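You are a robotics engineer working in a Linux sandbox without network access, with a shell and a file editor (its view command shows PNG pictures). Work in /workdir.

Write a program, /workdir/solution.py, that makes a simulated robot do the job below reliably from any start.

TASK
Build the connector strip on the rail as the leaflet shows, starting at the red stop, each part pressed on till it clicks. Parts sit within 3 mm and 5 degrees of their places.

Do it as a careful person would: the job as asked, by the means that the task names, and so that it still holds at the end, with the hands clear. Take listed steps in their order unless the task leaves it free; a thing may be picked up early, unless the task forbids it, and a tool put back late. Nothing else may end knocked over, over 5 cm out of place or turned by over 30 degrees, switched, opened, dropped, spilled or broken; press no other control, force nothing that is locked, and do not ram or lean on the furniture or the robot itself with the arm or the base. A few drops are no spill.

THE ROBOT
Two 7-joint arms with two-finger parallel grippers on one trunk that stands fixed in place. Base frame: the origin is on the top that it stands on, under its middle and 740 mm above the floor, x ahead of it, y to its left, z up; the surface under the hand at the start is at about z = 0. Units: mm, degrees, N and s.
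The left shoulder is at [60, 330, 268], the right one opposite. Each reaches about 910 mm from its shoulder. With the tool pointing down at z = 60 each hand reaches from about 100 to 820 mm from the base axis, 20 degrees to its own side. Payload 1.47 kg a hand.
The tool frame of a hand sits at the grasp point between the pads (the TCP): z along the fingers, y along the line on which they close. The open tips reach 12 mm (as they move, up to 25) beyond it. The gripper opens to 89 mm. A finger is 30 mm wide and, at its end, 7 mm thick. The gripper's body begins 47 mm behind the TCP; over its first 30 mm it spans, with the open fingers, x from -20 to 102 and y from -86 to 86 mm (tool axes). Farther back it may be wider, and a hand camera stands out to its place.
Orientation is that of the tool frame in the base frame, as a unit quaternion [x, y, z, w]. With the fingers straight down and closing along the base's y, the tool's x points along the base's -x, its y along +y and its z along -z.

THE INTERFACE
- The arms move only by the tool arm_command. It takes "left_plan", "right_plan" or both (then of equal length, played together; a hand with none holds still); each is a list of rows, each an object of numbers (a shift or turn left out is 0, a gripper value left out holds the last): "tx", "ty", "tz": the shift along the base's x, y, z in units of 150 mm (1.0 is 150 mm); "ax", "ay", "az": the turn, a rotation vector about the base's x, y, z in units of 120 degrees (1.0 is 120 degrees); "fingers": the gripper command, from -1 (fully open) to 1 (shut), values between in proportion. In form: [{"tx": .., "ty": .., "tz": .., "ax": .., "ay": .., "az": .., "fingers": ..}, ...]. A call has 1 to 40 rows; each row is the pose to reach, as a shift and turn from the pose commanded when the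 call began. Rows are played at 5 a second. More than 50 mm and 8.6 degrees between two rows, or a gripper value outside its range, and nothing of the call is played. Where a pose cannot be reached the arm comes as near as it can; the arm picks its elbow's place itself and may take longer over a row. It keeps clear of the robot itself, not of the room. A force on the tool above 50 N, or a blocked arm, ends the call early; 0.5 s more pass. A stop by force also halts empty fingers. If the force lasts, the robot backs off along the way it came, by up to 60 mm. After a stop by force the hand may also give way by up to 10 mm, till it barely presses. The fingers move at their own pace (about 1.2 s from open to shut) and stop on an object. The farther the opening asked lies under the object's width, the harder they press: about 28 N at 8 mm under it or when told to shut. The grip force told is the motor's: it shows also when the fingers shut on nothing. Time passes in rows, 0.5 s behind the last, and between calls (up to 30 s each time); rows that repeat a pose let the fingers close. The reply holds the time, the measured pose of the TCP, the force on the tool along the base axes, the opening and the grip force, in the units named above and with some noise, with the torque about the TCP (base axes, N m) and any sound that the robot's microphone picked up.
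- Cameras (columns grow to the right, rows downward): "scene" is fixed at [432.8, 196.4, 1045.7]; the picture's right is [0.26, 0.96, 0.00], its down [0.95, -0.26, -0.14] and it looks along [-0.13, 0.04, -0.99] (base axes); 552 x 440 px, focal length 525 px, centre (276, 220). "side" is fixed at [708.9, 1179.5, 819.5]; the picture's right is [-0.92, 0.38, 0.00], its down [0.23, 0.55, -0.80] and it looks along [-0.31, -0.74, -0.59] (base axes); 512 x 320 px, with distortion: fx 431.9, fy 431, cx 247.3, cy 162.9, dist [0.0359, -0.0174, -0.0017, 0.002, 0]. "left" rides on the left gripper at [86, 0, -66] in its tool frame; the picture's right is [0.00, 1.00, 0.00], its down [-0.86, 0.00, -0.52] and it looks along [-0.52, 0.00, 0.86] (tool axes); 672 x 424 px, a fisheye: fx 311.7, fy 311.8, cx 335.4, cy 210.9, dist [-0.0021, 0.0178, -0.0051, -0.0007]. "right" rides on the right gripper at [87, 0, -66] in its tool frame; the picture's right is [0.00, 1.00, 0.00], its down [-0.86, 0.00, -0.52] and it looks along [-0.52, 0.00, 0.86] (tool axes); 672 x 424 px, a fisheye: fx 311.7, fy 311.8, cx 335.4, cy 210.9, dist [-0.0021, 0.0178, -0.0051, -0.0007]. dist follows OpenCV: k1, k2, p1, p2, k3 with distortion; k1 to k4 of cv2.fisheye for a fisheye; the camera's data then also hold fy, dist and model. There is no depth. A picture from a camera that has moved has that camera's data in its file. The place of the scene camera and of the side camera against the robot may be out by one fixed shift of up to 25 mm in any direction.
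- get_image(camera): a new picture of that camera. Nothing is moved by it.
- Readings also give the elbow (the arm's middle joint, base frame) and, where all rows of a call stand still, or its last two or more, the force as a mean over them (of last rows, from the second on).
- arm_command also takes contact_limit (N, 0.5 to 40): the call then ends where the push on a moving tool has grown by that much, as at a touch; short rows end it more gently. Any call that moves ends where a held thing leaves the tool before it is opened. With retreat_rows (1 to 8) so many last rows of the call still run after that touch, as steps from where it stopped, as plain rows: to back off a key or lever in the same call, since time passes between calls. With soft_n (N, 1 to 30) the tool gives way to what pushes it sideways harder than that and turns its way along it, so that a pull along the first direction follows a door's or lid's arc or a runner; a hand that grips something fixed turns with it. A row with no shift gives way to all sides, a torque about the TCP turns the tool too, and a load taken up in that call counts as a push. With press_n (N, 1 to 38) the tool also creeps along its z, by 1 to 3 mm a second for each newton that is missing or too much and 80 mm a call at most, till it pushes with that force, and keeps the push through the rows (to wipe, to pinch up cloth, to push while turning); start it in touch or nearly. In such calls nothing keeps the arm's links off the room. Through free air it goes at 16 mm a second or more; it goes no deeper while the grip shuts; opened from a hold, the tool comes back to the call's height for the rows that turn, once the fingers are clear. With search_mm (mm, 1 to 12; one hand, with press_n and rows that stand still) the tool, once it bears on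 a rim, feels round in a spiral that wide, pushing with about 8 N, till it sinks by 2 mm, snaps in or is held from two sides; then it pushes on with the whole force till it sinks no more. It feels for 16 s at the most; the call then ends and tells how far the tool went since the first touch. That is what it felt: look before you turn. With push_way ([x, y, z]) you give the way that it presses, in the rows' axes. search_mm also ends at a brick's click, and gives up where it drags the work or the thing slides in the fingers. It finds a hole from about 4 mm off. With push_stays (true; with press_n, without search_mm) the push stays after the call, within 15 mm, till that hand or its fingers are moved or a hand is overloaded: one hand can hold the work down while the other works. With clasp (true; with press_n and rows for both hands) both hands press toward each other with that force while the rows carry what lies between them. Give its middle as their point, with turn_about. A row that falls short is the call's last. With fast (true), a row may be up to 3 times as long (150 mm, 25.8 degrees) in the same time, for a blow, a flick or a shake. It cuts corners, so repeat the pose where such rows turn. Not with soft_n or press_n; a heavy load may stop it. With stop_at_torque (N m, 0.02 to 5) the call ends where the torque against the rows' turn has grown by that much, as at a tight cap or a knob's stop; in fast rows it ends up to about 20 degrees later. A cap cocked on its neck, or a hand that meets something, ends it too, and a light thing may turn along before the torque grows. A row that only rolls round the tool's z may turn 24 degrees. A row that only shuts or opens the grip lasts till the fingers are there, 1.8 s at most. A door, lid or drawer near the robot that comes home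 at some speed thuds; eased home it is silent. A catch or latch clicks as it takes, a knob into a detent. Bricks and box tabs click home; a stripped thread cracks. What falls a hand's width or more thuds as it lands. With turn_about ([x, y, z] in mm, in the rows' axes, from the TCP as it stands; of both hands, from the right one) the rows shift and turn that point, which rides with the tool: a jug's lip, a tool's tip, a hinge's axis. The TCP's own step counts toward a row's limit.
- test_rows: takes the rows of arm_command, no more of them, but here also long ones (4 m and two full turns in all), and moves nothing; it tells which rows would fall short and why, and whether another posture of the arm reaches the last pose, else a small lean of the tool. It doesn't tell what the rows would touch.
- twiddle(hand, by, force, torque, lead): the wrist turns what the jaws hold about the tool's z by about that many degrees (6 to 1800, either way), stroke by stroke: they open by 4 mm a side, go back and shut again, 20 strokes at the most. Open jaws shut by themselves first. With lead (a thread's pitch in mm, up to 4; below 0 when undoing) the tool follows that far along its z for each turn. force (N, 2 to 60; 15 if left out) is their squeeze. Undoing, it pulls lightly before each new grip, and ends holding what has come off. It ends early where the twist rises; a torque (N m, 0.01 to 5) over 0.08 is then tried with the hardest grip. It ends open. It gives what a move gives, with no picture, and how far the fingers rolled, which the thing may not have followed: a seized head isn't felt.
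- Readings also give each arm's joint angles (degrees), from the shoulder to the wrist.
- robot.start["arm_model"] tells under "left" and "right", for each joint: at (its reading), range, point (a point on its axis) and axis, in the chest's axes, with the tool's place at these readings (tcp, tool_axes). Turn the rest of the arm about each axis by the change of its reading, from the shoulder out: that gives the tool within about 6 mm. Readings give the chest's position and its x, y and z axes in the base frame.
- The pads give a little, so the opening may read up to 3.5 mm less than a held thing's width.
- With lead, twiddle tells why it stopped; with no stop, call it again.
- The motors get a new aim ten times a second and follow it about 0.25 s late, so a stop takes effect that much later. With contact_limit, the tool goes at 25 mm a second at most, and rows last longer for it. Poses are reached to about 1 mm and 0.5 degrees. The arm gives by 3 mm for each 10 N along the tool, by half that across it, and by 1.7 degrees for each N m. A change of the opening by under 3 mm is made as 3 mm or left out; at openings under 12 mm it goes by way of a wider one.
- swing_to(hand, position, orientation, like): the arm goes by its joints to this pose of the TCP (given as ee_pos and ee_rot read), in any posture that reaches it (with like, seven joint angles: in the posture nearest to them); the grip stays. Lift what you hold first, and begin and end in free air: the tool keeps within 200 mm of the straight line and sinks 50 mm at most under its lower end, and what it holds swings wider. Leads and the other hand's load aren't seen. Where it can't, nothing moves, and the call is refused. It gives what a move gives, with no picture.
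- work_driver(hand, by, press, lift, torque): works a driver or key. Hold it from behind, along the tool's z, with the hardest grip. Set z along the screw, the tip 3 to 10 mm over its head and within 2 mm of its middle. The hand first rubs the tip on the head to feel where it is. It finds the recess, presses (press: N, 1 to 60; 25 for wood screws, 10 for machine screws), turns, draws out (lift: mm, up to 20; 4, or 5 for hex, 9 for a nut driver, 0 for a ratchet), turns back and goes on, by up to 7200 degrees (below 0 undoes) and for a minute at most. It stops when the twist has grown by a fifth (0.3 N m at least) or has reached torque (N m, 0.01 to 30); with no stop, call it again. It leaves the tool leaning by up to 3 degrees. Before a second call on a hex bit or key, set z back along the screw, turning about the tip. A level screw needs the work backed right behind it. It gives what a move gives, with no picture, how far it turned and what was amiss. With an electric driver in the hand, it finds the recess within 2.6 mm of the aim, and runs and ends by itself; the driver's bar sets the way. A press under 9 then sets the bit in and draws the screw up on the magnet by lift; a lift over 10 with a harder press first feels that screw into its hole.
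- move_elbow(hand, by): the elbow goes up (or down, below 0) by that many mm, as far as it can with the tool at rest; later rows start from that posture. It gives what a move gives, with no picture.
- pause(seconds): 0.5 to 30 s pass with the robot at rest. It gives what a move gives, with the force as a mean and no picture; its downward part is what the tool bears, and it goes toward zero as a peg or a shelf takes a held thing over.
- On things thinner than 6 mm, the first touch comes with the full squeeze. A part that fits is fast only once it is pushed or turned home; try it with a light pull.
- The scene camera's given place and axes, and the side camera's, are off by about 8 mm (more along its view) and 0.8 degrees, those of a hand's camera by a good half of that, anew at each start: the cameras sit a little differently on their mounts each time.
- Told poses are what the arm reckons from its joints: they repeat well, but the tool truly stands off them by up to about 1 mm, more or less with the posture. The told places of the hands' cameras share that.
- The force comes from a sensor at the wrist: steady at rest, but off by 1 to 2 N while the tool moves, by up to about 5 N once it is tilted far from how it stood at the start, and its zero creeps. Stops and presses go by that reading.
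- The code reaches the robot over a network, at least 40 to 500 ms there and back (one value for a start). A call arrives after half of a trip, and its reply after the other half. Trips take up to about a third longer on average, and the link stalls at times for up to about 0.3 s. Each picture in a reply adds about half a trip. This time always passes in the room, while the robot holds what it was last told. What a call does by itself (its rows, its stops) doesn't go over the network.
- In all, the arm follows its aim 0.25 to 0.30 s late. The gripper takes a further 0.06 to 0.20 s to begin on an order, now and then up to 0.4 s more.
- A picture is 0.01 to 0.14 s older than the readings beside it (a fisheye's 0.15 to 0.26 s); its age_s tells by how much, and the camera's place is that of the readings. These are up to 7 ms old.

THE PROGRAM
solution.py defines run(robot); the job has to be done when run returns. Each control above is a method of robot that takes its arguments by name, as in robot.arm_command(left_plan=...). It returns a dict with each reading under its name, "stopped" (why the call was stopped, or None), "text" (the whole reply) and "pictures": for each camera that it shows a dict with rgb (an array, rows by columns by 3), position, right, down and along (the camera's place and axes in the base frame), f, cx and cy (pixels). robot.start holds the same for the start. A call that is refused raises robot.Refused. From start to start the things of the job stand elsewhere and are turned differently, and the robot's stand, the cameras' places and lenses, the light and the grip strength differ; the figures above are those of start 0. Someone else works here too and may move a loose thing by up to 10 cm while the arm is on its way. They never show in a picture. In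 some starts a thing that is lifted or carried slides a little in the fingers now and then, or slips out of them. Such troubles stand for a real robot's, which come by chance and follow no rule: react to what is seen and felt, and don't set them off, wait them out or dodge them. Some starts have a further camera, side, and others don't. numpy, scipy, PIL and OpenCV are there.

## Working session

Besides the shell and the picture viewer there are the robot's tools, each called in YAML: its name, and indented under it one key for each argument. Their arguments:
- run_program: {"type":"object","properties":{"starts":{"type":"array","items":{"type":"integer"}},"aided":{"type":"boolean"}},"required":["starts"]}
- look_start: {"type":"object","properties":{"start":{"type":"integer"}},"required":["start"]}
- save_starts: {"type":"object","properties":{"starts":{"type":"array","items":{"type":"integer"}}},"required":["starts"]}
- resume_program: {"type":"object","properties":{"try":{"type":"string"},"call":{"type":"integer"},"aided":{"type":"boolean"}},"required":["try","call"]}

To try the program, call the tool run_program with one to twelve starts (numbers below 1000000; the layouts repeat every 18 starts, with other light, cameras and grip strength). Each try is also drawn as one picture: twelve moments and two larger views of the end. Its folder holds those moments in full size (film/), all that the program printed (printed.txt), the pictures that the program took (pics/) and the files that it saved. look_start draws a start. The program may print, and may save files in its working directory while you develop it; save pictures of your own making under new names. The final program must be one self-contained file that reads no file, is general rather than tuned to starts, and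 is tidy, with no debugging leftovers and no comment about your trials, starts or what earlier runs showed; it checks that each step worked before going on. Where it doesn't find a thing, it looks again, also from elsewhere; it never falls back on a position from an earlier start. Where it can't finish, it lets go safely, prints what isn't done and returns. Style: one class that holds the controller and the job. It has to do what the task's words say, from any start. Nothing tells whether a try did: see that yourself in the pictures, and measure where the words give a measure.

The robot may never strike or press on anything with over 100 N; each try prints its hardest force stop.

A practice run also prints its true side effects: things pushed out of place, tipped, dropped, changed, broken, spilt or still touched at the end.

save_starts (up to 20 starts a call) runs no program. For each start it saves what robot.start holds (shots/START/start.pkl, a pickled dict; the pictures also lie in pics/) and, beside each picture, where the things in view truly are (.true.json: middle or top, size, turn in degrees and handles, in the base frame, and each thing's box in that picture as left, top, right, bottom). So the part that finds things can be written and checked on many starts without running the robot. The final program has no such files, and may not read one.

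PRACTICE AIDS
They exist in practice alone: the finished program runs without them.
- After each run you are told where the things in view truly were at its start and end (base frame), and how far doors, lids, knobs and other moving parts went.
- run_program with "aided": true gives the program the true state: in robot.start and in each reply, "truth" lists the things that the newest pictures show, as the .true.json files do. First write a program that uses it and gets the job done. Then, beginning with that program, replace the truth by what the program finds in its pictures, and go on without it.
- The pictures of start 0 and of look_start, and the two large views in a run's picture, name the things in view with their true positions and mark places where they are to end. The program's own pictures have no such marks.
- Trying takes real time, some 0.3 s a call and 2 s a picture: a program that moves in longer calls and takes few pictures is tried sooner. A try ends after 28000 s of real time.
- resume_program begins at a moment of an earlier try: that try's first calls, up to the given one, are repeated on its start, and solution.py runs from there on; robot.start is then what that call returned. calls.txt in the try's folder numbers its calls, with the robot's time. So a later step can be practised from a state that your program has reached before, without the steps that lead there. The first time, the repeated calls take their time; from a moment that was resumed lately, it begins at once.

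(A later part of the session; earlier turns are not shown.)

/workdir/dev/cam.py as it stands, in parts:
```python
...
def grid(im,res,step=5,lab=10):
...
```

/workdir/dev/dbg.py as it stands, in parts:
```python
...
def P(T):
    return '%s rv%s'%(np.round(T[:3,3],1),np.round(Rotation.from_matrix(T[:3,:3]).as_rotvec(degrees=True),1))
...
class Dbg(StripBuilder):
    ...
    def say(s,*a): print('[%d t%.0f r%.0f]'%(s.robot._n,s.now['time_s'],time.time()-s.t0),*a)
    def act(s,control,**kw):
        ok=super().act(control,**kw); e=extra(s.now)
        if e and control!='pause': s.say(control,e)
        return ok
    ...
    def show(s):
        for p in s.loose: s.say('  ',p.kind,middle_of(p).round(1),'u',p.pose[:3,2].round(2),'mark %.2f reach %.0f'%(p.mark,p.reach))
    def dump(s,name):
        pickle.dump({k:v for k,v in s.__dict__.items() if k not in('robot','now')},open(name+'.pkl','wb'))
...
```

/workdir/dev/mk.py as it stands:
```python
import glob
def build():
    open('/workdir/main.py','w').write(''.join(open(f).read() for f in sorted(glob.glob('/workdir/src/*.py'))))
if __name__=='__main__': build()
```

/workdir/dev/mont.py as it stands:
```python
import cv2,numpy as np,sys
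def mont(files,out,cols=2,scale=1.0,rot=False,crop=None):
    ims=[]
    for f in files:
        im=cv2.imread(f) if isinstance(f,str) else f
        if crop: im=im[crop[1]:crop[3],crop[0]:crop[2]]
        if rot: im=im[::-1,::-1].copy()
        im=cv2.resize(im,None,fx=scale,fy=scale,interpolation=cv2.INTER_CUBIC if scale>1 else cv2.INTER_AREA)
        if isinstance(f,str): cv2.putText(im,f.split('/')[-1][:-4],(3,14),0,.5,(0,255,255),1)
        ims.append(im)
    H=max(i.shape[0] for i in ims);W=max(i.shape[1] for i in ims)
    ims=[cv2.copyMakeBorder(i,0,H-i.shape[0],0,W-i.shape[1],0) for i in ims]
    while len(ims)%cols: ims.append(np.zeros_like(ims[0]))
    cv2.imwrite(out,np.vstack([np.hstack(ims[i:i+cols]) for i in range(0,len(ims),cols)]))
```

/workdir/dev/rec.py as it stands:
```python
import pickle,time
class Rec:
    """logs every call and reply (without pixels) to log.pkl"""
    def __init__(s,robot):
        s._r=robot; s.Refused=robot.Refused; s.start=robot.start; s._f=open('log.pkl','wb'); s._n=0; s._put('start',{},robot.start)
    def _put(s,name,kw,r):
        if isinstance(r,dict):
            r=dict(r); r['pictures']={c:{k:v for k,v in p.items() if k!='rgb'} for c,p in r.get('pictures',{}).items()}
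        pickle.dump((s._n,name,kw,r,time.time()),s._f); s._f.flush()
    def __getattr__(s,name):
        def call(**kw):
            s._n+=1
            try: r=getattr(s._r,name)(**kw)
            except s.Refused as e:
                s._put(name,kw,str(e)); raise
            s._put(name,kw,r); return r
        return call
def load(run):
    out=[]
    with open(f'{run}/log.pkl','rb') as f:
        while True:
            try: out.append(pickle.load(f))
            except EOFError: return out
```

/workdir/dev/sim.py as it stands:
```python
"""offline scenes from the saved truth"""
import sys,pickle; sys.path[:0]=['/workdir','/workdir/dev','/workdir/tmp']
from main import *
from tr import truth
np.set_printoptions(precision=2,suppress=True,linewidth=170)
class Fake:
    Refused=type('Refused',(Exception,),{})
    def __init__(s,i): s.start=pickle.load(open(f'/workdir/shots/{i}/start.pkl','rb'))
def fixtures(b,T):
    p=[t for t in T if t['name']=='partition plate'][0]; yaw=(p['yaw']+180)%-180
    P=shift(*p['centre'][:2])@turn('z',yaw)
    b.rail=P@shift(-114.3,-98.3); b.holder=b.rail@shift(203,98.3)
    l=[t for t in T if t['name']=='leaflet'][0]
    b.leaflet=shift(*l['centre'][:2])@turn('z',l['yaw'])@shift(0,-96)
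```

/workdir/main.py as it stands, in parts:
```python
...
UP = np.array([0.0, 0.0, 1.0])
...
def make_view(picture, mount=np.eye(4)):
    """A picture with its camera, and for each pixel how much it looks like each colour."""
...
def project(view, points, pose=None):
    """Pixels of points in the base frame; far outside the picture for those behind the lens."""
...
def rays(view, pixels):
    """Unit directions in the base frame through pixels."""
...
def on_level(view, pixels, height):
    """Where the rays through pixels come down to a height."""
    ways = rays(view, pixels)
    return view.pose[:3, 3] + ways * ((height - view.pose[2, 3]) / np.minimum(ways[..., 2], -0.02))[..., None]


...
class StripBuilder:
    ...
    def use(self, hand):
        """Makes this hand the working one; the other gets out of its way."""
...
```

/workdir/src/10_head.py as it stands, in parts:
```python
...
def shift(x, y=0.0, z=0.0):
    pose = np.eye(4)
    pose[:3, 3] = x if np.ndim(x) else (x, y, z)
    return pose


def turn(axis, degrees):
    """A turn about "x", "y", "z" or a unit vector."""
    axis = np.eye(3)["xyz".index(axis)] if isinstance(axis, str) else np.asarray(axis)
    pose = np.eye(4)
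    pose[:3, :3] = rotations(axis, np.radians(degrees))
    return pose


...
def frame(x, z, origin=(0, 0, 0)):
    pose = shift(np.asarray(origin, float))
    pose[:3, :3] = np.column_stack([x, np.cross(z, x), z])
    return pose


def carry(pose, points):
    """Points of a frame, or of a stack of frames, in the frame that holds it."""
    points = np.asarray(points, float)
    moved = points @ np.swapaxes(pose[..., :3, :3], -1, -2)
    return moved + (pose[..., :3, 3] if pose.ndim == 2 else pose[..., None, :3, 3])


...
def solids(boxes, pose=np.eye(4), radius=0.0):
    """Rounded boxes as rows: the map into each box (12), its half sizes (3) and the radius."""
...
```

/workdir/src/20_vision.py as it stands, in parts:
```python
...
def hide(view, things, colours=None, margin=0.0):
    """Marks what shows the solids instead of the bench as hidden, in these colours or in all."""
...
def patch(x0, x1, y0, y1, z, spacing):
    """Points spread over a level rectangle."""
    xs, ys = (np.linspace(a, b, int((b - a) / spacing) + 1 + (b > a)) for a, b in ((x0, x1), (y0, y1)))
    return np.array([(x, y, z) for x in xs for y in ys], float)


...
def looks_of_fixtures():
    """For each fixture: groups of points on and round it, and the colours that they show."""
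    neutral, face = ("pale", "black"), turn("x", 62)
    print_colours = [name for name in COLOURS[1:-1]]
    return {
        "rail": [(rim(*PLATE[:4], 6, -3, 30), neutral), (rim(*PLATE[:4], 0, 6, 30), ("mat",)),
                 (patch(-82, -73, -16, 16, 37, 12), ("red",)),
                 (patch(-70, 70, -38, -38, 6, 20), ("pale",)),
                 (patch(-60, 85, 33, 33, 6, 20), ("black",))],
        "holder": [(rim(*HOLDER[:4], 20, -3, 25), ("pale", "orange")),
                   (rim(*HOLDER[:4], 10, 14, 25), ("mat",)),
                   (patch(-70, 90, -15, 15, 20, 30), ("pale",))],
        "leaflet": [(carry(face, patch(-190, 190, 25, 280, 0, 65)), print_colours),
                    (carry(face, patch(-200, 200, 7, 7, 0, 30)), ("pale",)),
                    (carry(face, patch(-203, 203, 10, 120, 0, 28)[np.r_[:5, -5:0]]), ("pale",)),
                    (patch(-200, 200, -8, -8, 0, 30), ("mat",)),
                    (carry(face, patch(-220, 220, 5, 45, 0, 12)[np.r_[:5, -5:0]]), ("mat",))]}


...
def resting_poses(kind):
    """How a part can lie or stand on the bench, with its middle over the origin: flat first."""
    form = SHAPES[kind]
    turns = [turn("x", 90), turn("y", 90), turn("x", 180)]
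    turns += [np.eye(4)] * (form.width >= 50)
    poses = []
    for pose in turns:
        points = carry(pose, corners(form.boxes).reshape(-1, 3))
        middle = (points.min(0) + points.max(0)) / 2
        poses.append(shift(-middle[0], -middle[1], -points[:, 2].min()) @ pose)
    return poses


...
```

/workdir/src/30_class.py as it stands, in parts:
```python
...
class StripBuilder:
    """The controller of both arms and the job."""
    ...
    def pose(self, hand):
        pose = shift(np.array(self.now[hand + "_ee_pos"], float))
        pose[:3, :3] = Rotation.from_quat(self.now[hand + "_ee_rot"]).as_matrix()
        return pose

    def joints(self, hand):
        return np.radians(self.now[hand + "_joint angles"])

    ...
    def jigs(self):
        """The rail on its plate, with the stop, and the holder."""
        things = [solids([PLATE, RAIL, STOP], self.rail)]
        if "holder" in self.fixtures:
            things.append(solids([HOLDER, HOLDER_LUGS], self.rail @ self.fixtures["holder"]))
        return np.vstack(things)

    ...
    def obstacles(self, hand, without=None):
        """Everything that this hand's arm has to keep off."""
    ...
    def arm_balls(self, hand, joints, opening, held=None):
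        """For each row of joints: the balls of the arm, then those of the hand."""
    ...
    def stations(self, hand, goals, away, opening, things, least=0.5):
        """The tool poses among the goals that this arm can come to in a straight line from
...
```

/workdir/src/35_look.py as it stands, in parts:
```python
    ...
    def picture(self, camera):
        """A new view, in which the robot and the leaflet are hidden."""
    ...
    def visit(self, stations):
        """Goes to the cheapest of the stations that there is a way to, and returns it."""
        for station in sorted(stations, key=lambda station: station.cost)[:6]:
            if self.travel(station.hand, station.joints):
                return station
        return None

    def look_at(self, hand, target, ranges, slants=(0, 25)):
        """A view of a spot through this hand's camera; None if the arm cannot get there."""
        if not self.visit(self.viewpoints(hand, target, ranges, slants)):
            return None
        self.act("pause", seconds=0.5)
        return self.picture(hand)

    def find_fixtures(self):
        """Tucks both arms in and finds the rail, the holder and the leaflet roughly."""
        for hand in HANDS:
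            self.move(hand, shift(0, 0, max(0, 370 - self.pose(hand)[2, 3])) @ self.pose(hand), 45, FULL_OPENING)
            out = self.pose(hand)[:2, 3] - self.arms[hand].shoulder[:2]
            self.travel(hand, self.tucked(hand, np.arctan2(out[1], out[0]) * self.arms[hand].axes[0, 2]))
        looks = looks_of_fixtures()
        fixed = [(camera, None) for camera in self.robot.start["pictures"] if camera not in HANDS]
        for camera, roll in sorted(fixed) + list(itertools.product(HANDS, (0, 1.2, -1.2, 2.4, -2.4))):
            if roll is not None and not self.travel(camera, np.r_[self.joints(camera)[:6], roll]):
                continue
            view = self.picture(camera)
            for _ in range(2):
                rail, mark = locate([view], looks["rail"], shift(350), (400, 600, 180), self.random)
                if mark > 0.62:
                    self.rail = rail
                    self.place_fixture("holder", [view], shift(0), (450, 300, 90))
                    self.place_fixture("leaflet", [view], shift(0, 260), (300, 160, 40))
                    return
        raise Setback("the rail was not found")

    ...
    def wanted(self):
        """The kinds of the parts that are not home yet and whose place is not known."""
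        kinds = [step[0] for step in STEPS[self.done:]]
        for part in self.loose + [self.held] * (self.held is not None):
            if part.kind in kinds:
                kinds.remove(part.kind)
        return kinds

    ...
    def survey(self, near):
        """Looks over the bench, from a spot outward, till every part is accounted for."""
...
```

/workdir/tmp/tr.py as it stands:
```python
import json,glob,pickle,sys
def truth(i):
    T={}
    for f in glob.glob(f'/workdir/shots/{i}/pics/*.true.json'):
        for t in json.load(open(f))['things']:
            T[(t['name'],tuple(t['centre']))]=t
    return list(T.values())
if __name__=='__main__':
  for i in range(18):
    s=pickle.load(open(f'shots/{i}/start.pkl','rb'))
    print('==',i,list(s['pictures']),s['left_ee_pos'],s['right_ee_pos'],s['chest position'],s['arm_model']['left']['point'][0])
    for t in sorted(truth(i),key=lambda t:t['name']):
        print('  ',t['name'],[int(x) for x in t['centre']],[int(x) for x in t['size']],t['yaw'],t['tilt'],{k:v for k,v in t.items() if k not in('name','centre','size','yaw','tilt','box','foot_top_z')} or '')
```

View /workdir/tmp/a.png

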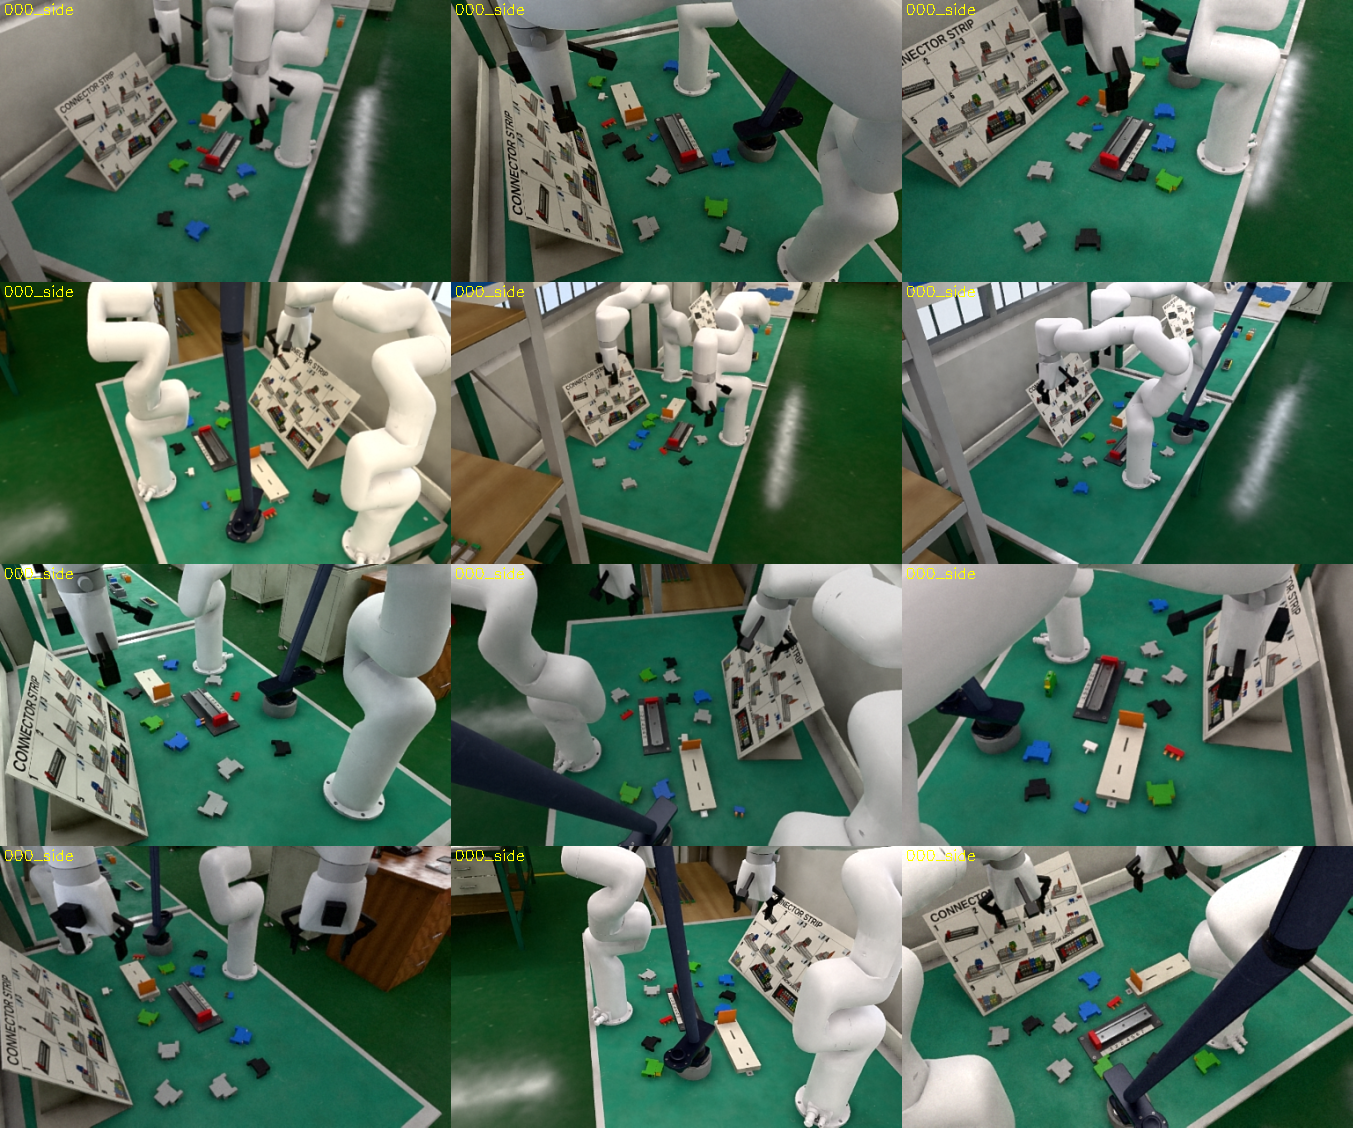

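```bash
cd /workdir; python - <<'E'
s=open('src/20_vision.py').read()
s=s.replace("[np.eye(4)] * (form.width >= 50)","[np.eye(4)] * int(form.width >= 50)")
s=s.replace('''(patch(-70, 90, -15, 15, 20, 30), ("pale",))],''','''(patch(-70, 90, -20, 20, 20, 20), ("pale",))],''')
open('src/20_vision.py','w').write(s)
s=open('src/35_look.py').read()
s=s.replace('''                    self.rail = rail
''','''                    self.rail = rail
                    hide(view, self.jigs(), margin=4)
''')
open('src/35_look.py','w').write(s)
E
python dev/mk.py
cat > solution.py <<'E'
import sys; sys.path.insert(0,'/workdir/dev')
from dbg import *
def aim(b,h,eye,target,rail=True):
    eye,target=carry(b.rail,eye),carry(b.rail,target)
    z=(target-eye)/np.linalg.norm(target-eye); x=np.cross(z,UP); x/=np.linalg.norm(x)
    lens=frame((0,1,0),(-0.518,0,0.855),(86,0,-66))@turn('x',10)
    G=[frame(x,z,eye)@turn('z',r)@np.linalg.inv(lens) for r in(0,20,-20,180,90,-90)]
    th=np.vstack([b.obstacles(h),solids([(-3000,3000,-3000,3000,760,900),(-3000,3000,230,900,400,900)],b.rail)])
    S=b.stations(h,G,np.zeros(3),88.8,th,20)
    for s in S: s.cost+=s.index*.3
    if b.visit(S): b.act('pause',seconds=.5); b.picture(h); b.say('aimed',eye)
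    else: b.say('no',eye)
def run(robot):
    b=Dbg(robot); b.find_fixtures(); b.say({k:P(v) for k,v in b.fixtures.items()})
    b.use('left'); b.survey(b.rail[:3,3]); b.show(); b.say(b.wanted())
    b.use('left')
    for eye in((-100,-20,430),(-100,60,330)):
        for t in((590,400,560),(0,490,800),(-600,400,560)): aim(b,'left',eye,t)
    H=b.rail@b.fixtures['holder']
    b.use('right')
    for sl in((0,),(30,)): b.look_at('right',H[:3,3]+UP*20,(190,),sl); b.say('holder view')
    b.dump('state')
E
```

```text
(no output)
```

run_program:
  starts: [1]

```text
start 1: the program ran to its end; ended at 150 s after 103 calls; force stops 0; side effects: none; picture: runs/009_start1/film.png
truly, at the start (base frame, mm): end clamp middle [380.0, -171.0, 6.0], turned -80.0 degrees; phase terminal middle [362.0, 132.0, 8.0], turned -177.0 degrees; phase terminal middle [288.0, 4.0, 8.0], turned 129.0 degrees; phase terminal middle [185.0, 231.0, 8.0], turned 136.0 degrees; partition plate middle [293.0, -215.0, 34.0], turned -90.0 degrees; neutral terminal middle [92.0, -445.0, 8.0], turned -119.0 degrees; neutral terminal middle [105.0, 3.0, 8.0], turned -10.0 degrees; earth terminal middle [187.0, 138.0, 8.0], turned 61.0 degrees; earth terminal middle [366.0, -446.0, 8.0], turned -31.0 degrees; end clamp middle [335.0, -99.0, 6.0], turned 13.0 degrees; plug-in bridge middle [369.0, -238.0, 4.0], turned 17.0 degrees; plug-in bridge middle [263.0, -142.0, 4.0], turned -142.0 degrees; marker tag middle [360.0, -365.0, 6.0], turned 158.0 degrees; leaflet middle [532.0, -34.0, 133.0], turned -88.0 degrees
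truly, at the end (base frame, mm): end clamp middle [380.0, -171.0, 6.0], turned -80.0 degrees; phase terminal middle [362.0, 132.0, 8.0], turned -177.0 degrees; phase terminal middle [288.0, 4.0, 8.0], turned 129.0 degrees; phase terminal middle [185.0, 231.0, 8.0], turned 136.0 degrees; partition plate middle [293.0, -215.0, 34.0], turned -90.0 degrees; neutral terminal middle [92.0, -445.0, 8.0], turned -119.0 degrees; neutral terminal middle [105.0, 3.0, 8.0], turned -10.0 degrees; earth terminal middle [187.0, 138.0, 8.0], turned 61.0 degrees; earth terminal middle [366.0, -446.0, 8.0], turned -31.0 degrees; end clamp middle [335.0, -99.0, 6.0], turned 13.0 degrees; plug-in bridge middle [369.0, -238.0, 4.0], turned 17.0 degrees; plug-in bridge middle [263.0, -142.0, 4.0], turned -142.0 degrees; marker tag middle [360.0, -365.0, 6.0], turned 158.0 degrees; leaflet middle [532.0, -34.0, 133.0], turned -88.0 degrees
   locate (400, 600, 180) [197.9 -82.3   0. ] rv[ -0.   -0.  -90.2] 0.77
   locate (450, 300, 90) [ 292.2 -284.8    0. ] rv[ -0.   -0.  -91.7] 0.75
   locate (300, 160, 40) [441.3 -14.9   0. ] rv[  0.    0.  -89.4] 0.93
[5 t6 r5] {'holder': '[202.3  94.9   0. ] rv[ 0.   0.  -1.5]', 'leaflet': '[-68.1 243.3   0. ] rv[0.  0.  0.8]'}
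   locate (60, 60, 10) [190.7 -98.3   0. ] rv[  0.    0.  -89.8] 0.96
   adjust [-2.3  2.   8.1] rv[-0.   0.4  0.5] 13 0.23
   adjust [-2.3  1.5  7.6] rv[-0.2  0.4  0.4] 16 0.35
   adjust [-2.3  1.5  7.7] rv[-0.2  0.4  0.3] 19 0.33
[27 t35 r32] calibrated left [-2.3  1.5  7.7] rv[-0.2  0.4  0.3] rail [ 194.9 -100.1    1. ] rv[  0.    0.  -89.8]
   adjust [ 3.  -3.6 -6.3] rv[-0.1  0.4  0.4] 17 0.40
   adjust [ 3.  -4.7 -5.9] rv[-0.3  0.5  0.5] 20 0.46
[61 t83 r81] calibrated right [ 3.  -4.7 -5.9] rv[-0.3  0.5  0.5] rail [195.4 -99.3   1.5] rv[  0.    0.  -89.6]
[64 t86 r85]    end clamp [335.9 -98.6   6. ] u [ 0.97  0.22 -0.  ] mark 0.71 reach 393
[64 t86 r85]    blue bridge [ 262.7 -141.5    4. ] u [-0.61  0.79  0.  ] mark 0.82 reach 353
[64 t86 r85]    earth terminal [186.1 138.7   7.5] u [ 0.48  0.88 -0.  ] mark 0.94 reach 377
[64 t86 r85]    partition plate [ 297.  -217.    30.5] u [-0.  0.  1.] mark 0.78 reach 415
[64 t86 r85]    phase terminal [287.5   4.7   7.5] u [-0.65  0.76  0.  ] mark 0.90 reach 370
[64 t86 r85]    phase terminal [361.8 133.6   7.5] u [-1.   -0.06 -0.  ] mark 0.87 reach 456
[64 t86 r85]    marker tag [ 361.4 -366.1    5.5] u [ 0.92 -0.39  0.  ] mark 0.94 reach 506
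[64 t86 r85]    neutral terminal [104.8   2.8   7.5] u [ 0.99 -0.16 -0.  ] mark 0.95 reach 299
[64 t86 r85]    phase terminal [184.6 232.1   7.5] u [-0.72  0.7  -0.  ] mark 0.90 reach 373
[64 t86 r85]    end clamp [ 379.5 -170.5    6. ] u [ 0.18 -0.98  0.  ] mark 0.83 reach 319
[64 t86 r85]    earth terminal [ 366.  -446.1    7.5] u [ 0.86 -0.51 -0.  ] mark 0.93 reach 356
[64 t86 r85]    red bridge [ 368.4 -239.1    4. ] u [ 0.29 -0.96  0.  ] mark 0.85 reach 305
[64 t86 r85]    neutral terminal [  92.5 -443.8    7.5] u [-0.49 -0.87 -0.  ] mark 0.96 reach 355
[64 t86 r85] []
[70 t98 r95] aimed [174.58  -0.12 431.  ]
[76 t109 r105] aimed [174.58  -0.12 431.  ]
[79 t113 r109] aimed [174.58  -0.12 431.  ]
[83 t122 r116] aimed [254.58   0.14 331.  ]
[90 t133 r127] aimed [254.58   0.14 331.  ]
[93 t139 r132] aimed [254.58   0.14 331.  ]
[100 t148 r140] holder view
[103 t150 r143] holder view
```

```bash
cd /workdir; python - <<'E'
import sys,glob; sys.path[:0]=['dev']
from mont import *
fs=sorted(glob.glob('runs/009_start1/pics/*_left.png'))[-6:]; print(fs)
mont(fs,'tmp/a.png',2,1)
E
```

```text
['runs/009_start1/pics/085_left.png', 'runs/009_start1/pics/093_left.png', 'runs/009_start1/pics/096_left.png', 'runs/009_start1/pics/101_left.png', 'runs/009_start1/pics/110_left.png', 'runs/009_start1/pics/114_left.png']
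```

View /workdir/tmp/a.png

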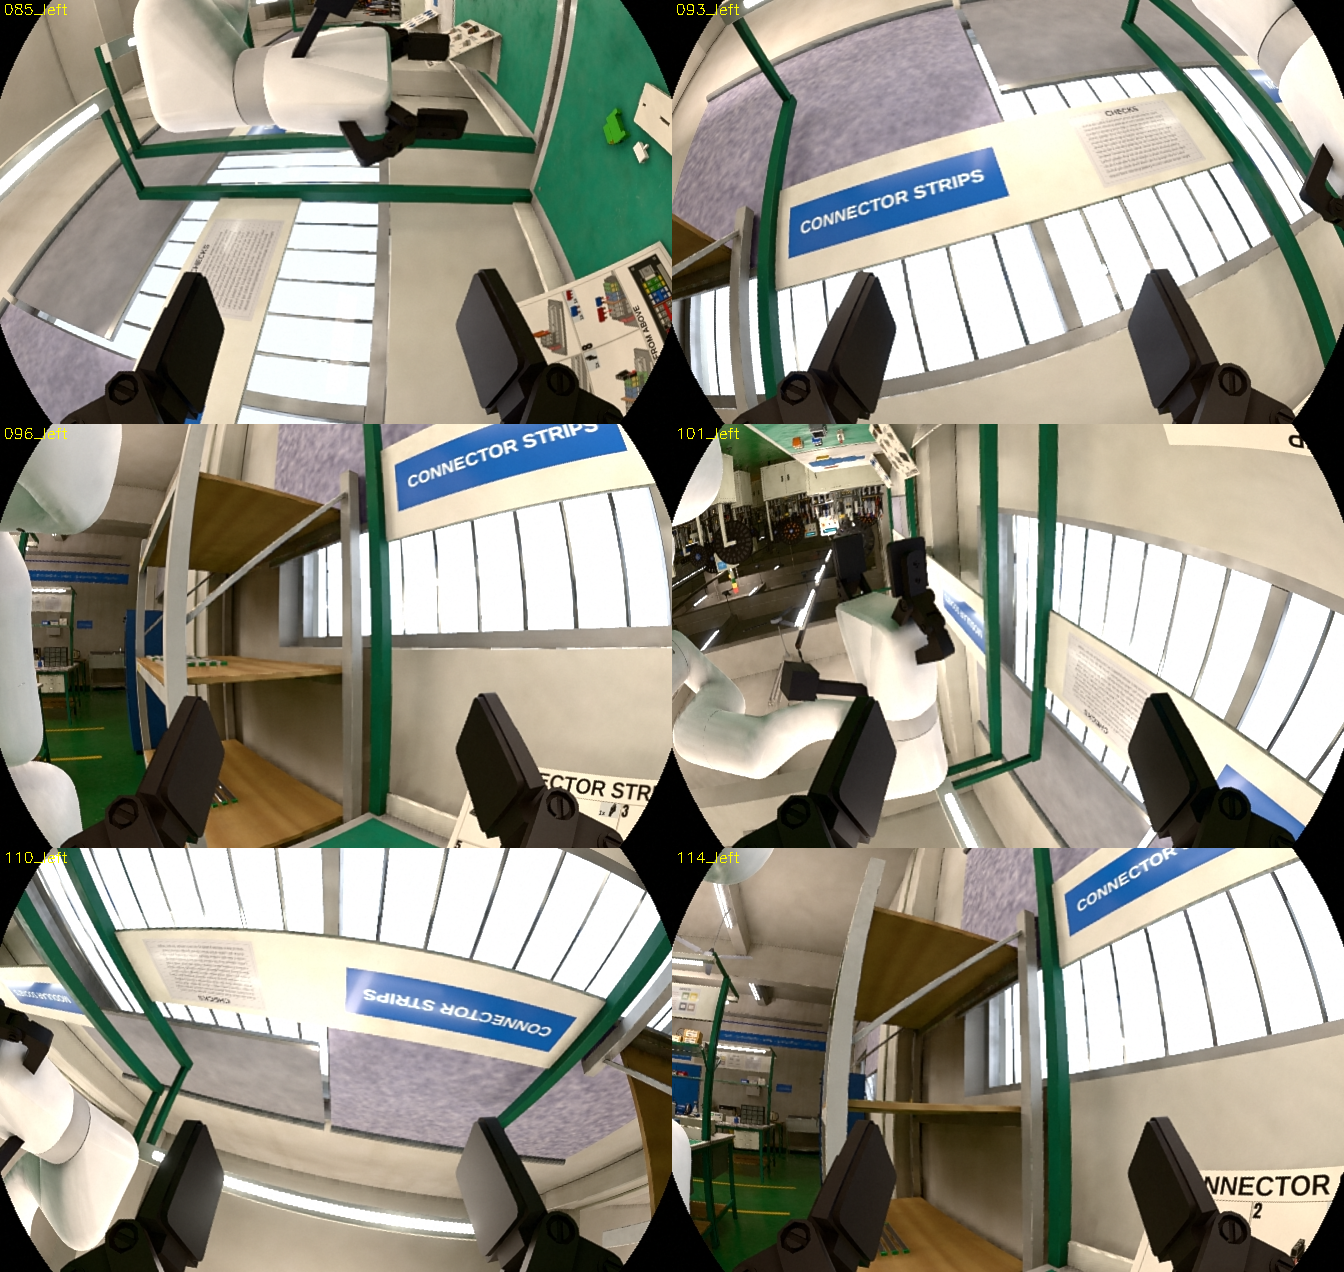

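```bash
cd /workdir; cat >> dev/sim.py <<'E'
import json
def loadpic(f):
    f=f[:-4] if f.endswith('.png') else f
    d=json.load(open(f+'.json')); d['rgb']=cv2.imread(f+'.png')[:,:,::-1].copy(); return d
def tri(obs):
    A=np.zeros((3,3));b=np.zeros(3)
    for v,uv in obs:
        d=rays(v,uv); M=np.eye(3)-np.outer(d,d); A+=M; b+=M@v.pose[:3,3]
    return np.linalg.solve(A,b)
def ortho(v,T,w,h,res):
    a=(np.arange(int(w/res))+.5)*res-w/2; b=-((np.arange(int(h/res))+.5)*res-h/2)
    G=np.stack([*np.meshgrid(a,b),np.zeros((len(b),len(a)))],-1)
    uv=project(v,carry(T,G)).astype(np.float32)
    return np.clip(cv2.remap(v.rgb,uv[...,0],uv[...,1],cv2.INTER_CUBIC),0,255).astype(np.uint8)[:,:,::-1].copy()
E
cat > tmp/t5.py <<'E'
import sys; sys.path[:0]=['dev']
from sim import *; from mont import *; from cam import grid
S=pickle.load(open('runs/009_start1/state.pkl','rb')); I=np.linalg.inv(S['rail'])
V={i:make_view(loadpic('runs/009_start1/pics/%03d_left'%i),S['mounts']['left']) for i in(85,93,96,101,110,114)}
for n,i,uv in(('right post foot a',85,(531,186)),('b',85,(531,202)),('next post',85,(534,145)),('left post a',96,(369,391)),('b',96,(388,390))):
    print(n,carry(I,on_level(V[i],uv,0)))
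print('top of post',carry(I,tri([(V[85],(140,194)),(V[101],(1036-672,757-424))])))
print('rack front post',carry(I,tri([(V[96],(178,683-424)),(V[114],(838-672,1105-848))])))
print('rack back post',carry(I,tri([(V[96],(350,675-424)),(V[114],(1030-672,1110-848))])))
ims=[]
for l,c in((10,'side'),(3,'side'),(4,'side'),(5,'side')):
    b=StripBuilder(Fake(l)); fixtures(b,truth(l)); v=make_view(b.robot.start['pictures'][c])
    ims.append(grid(ortho(v,b.rail,1600,1200,2.5),2.5,100,200))
mont(ims,'tmp/a.png',2)
E
python tmp/t5.py
```

```text
right post foot a [590.24 475.01  -1.54]
b [560.69 509.53  -1.54]
next post [642.13 370.63  -1.54]
left post a [-575.35  488.11   -1.54]
b [-544.6   524.02   -1.54]
top of post [ 594.57  527.05 1293.73]
rack front post [-726.67  105.63  344.53]
rack back post [-679.36  522.82  342.58]
```

View /workdir/tmp/a.png

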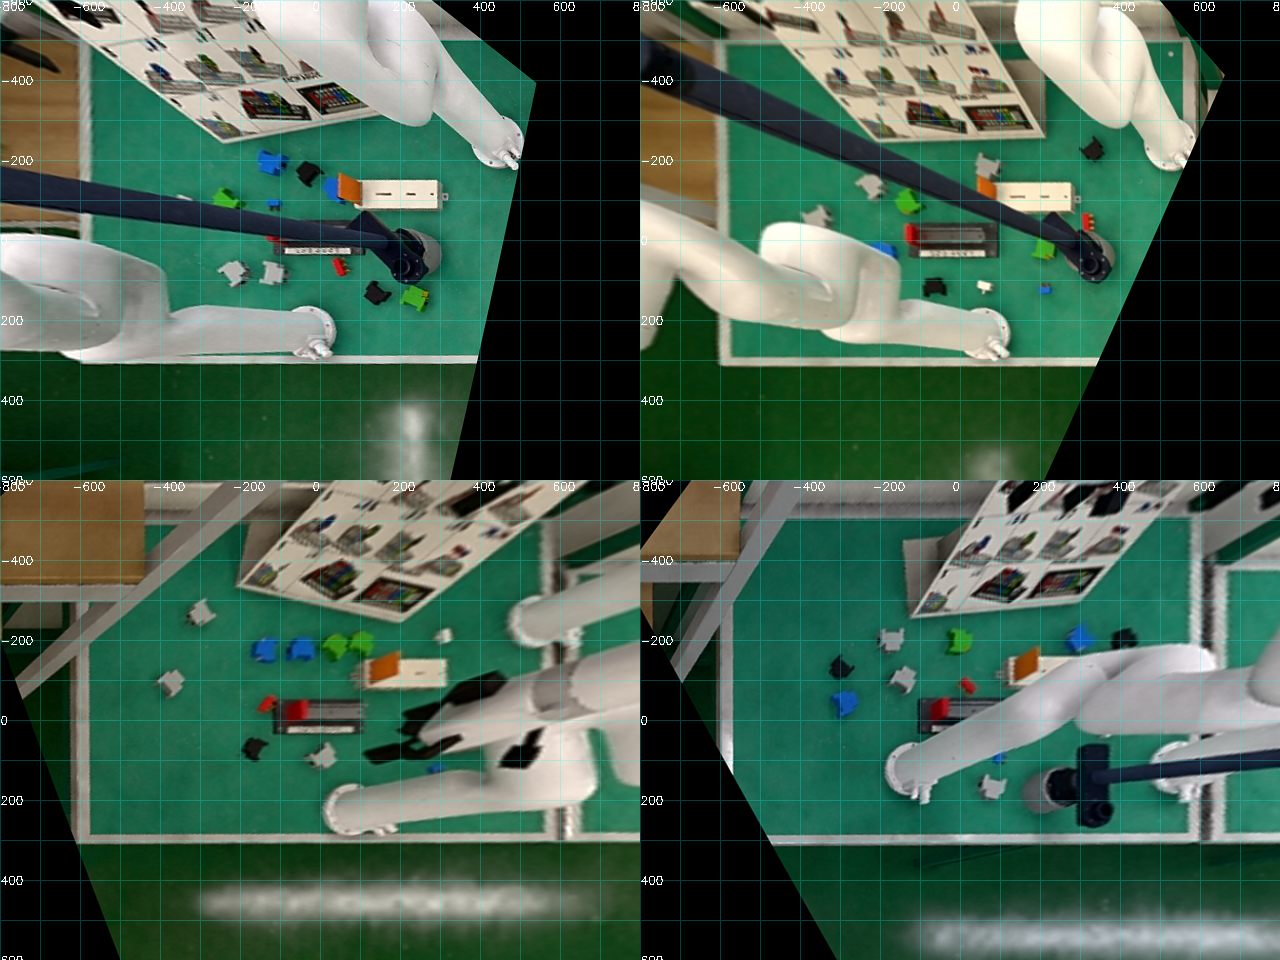

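```bash
cd /workdir; cat > tmp/t6.py <<'E'
import sys,glob; sys.path[:0]=['dev']
from sim import *; from mont import *; from cam import grid; from rec import load
S=pickle.load(open('runs/009_start1/state.pkl','rb')); R=S['rail_by_hand']['right']
fs=sorted(glob.glob('runs/009_start1/pics/*_right.png'))[-2:]
V=[make_view(loadpic(f),S['mounts']['right']) for f in fs]; print([carry(np.linalg.inv(R),v.pose[:3,3]) for v in V])
ims=[grid(ortho(v,R@shift(203,98,20),250,84,.19),.19,5,10) for v in V]
b=StripBuilder(Fake(1)); L=load('runs/009_start1')
b.now=[r for n,name,kw,r,t in L if n<=83 and 'time_s' in r][-1]
out=[]
for i in(85,101):
    v=make_view(loadpic('runs/009_start1/pics/%03d_left'%i),S['mounts']['left']); im=cv2.resize(v.rgb[:,:,::-1].astype(np.uint8),None,fx=1.6,fy=1.6)
    for B in b.arm_balls('right',b.joints('right'),88.8)[0]:
        u=project(v,B[:3])*1.6; cv2.circle(im,tuple(u.astype(int)),int(1.6*B[3]*312/np.linalg.norm(B[:3]-v.pose[:3,3])),(0,0,255),1)
    out.append(im[:380,150:808] if i==85 else im[150:600,:658][20:400])
mont(ims+[np.hstack(out)],'tmp/a.png',1)
E
python tmp/t6.py
```

```text
[array([196.11,  92.3 , 213.53]), array([147.88, 178.51, 185.97])]
```

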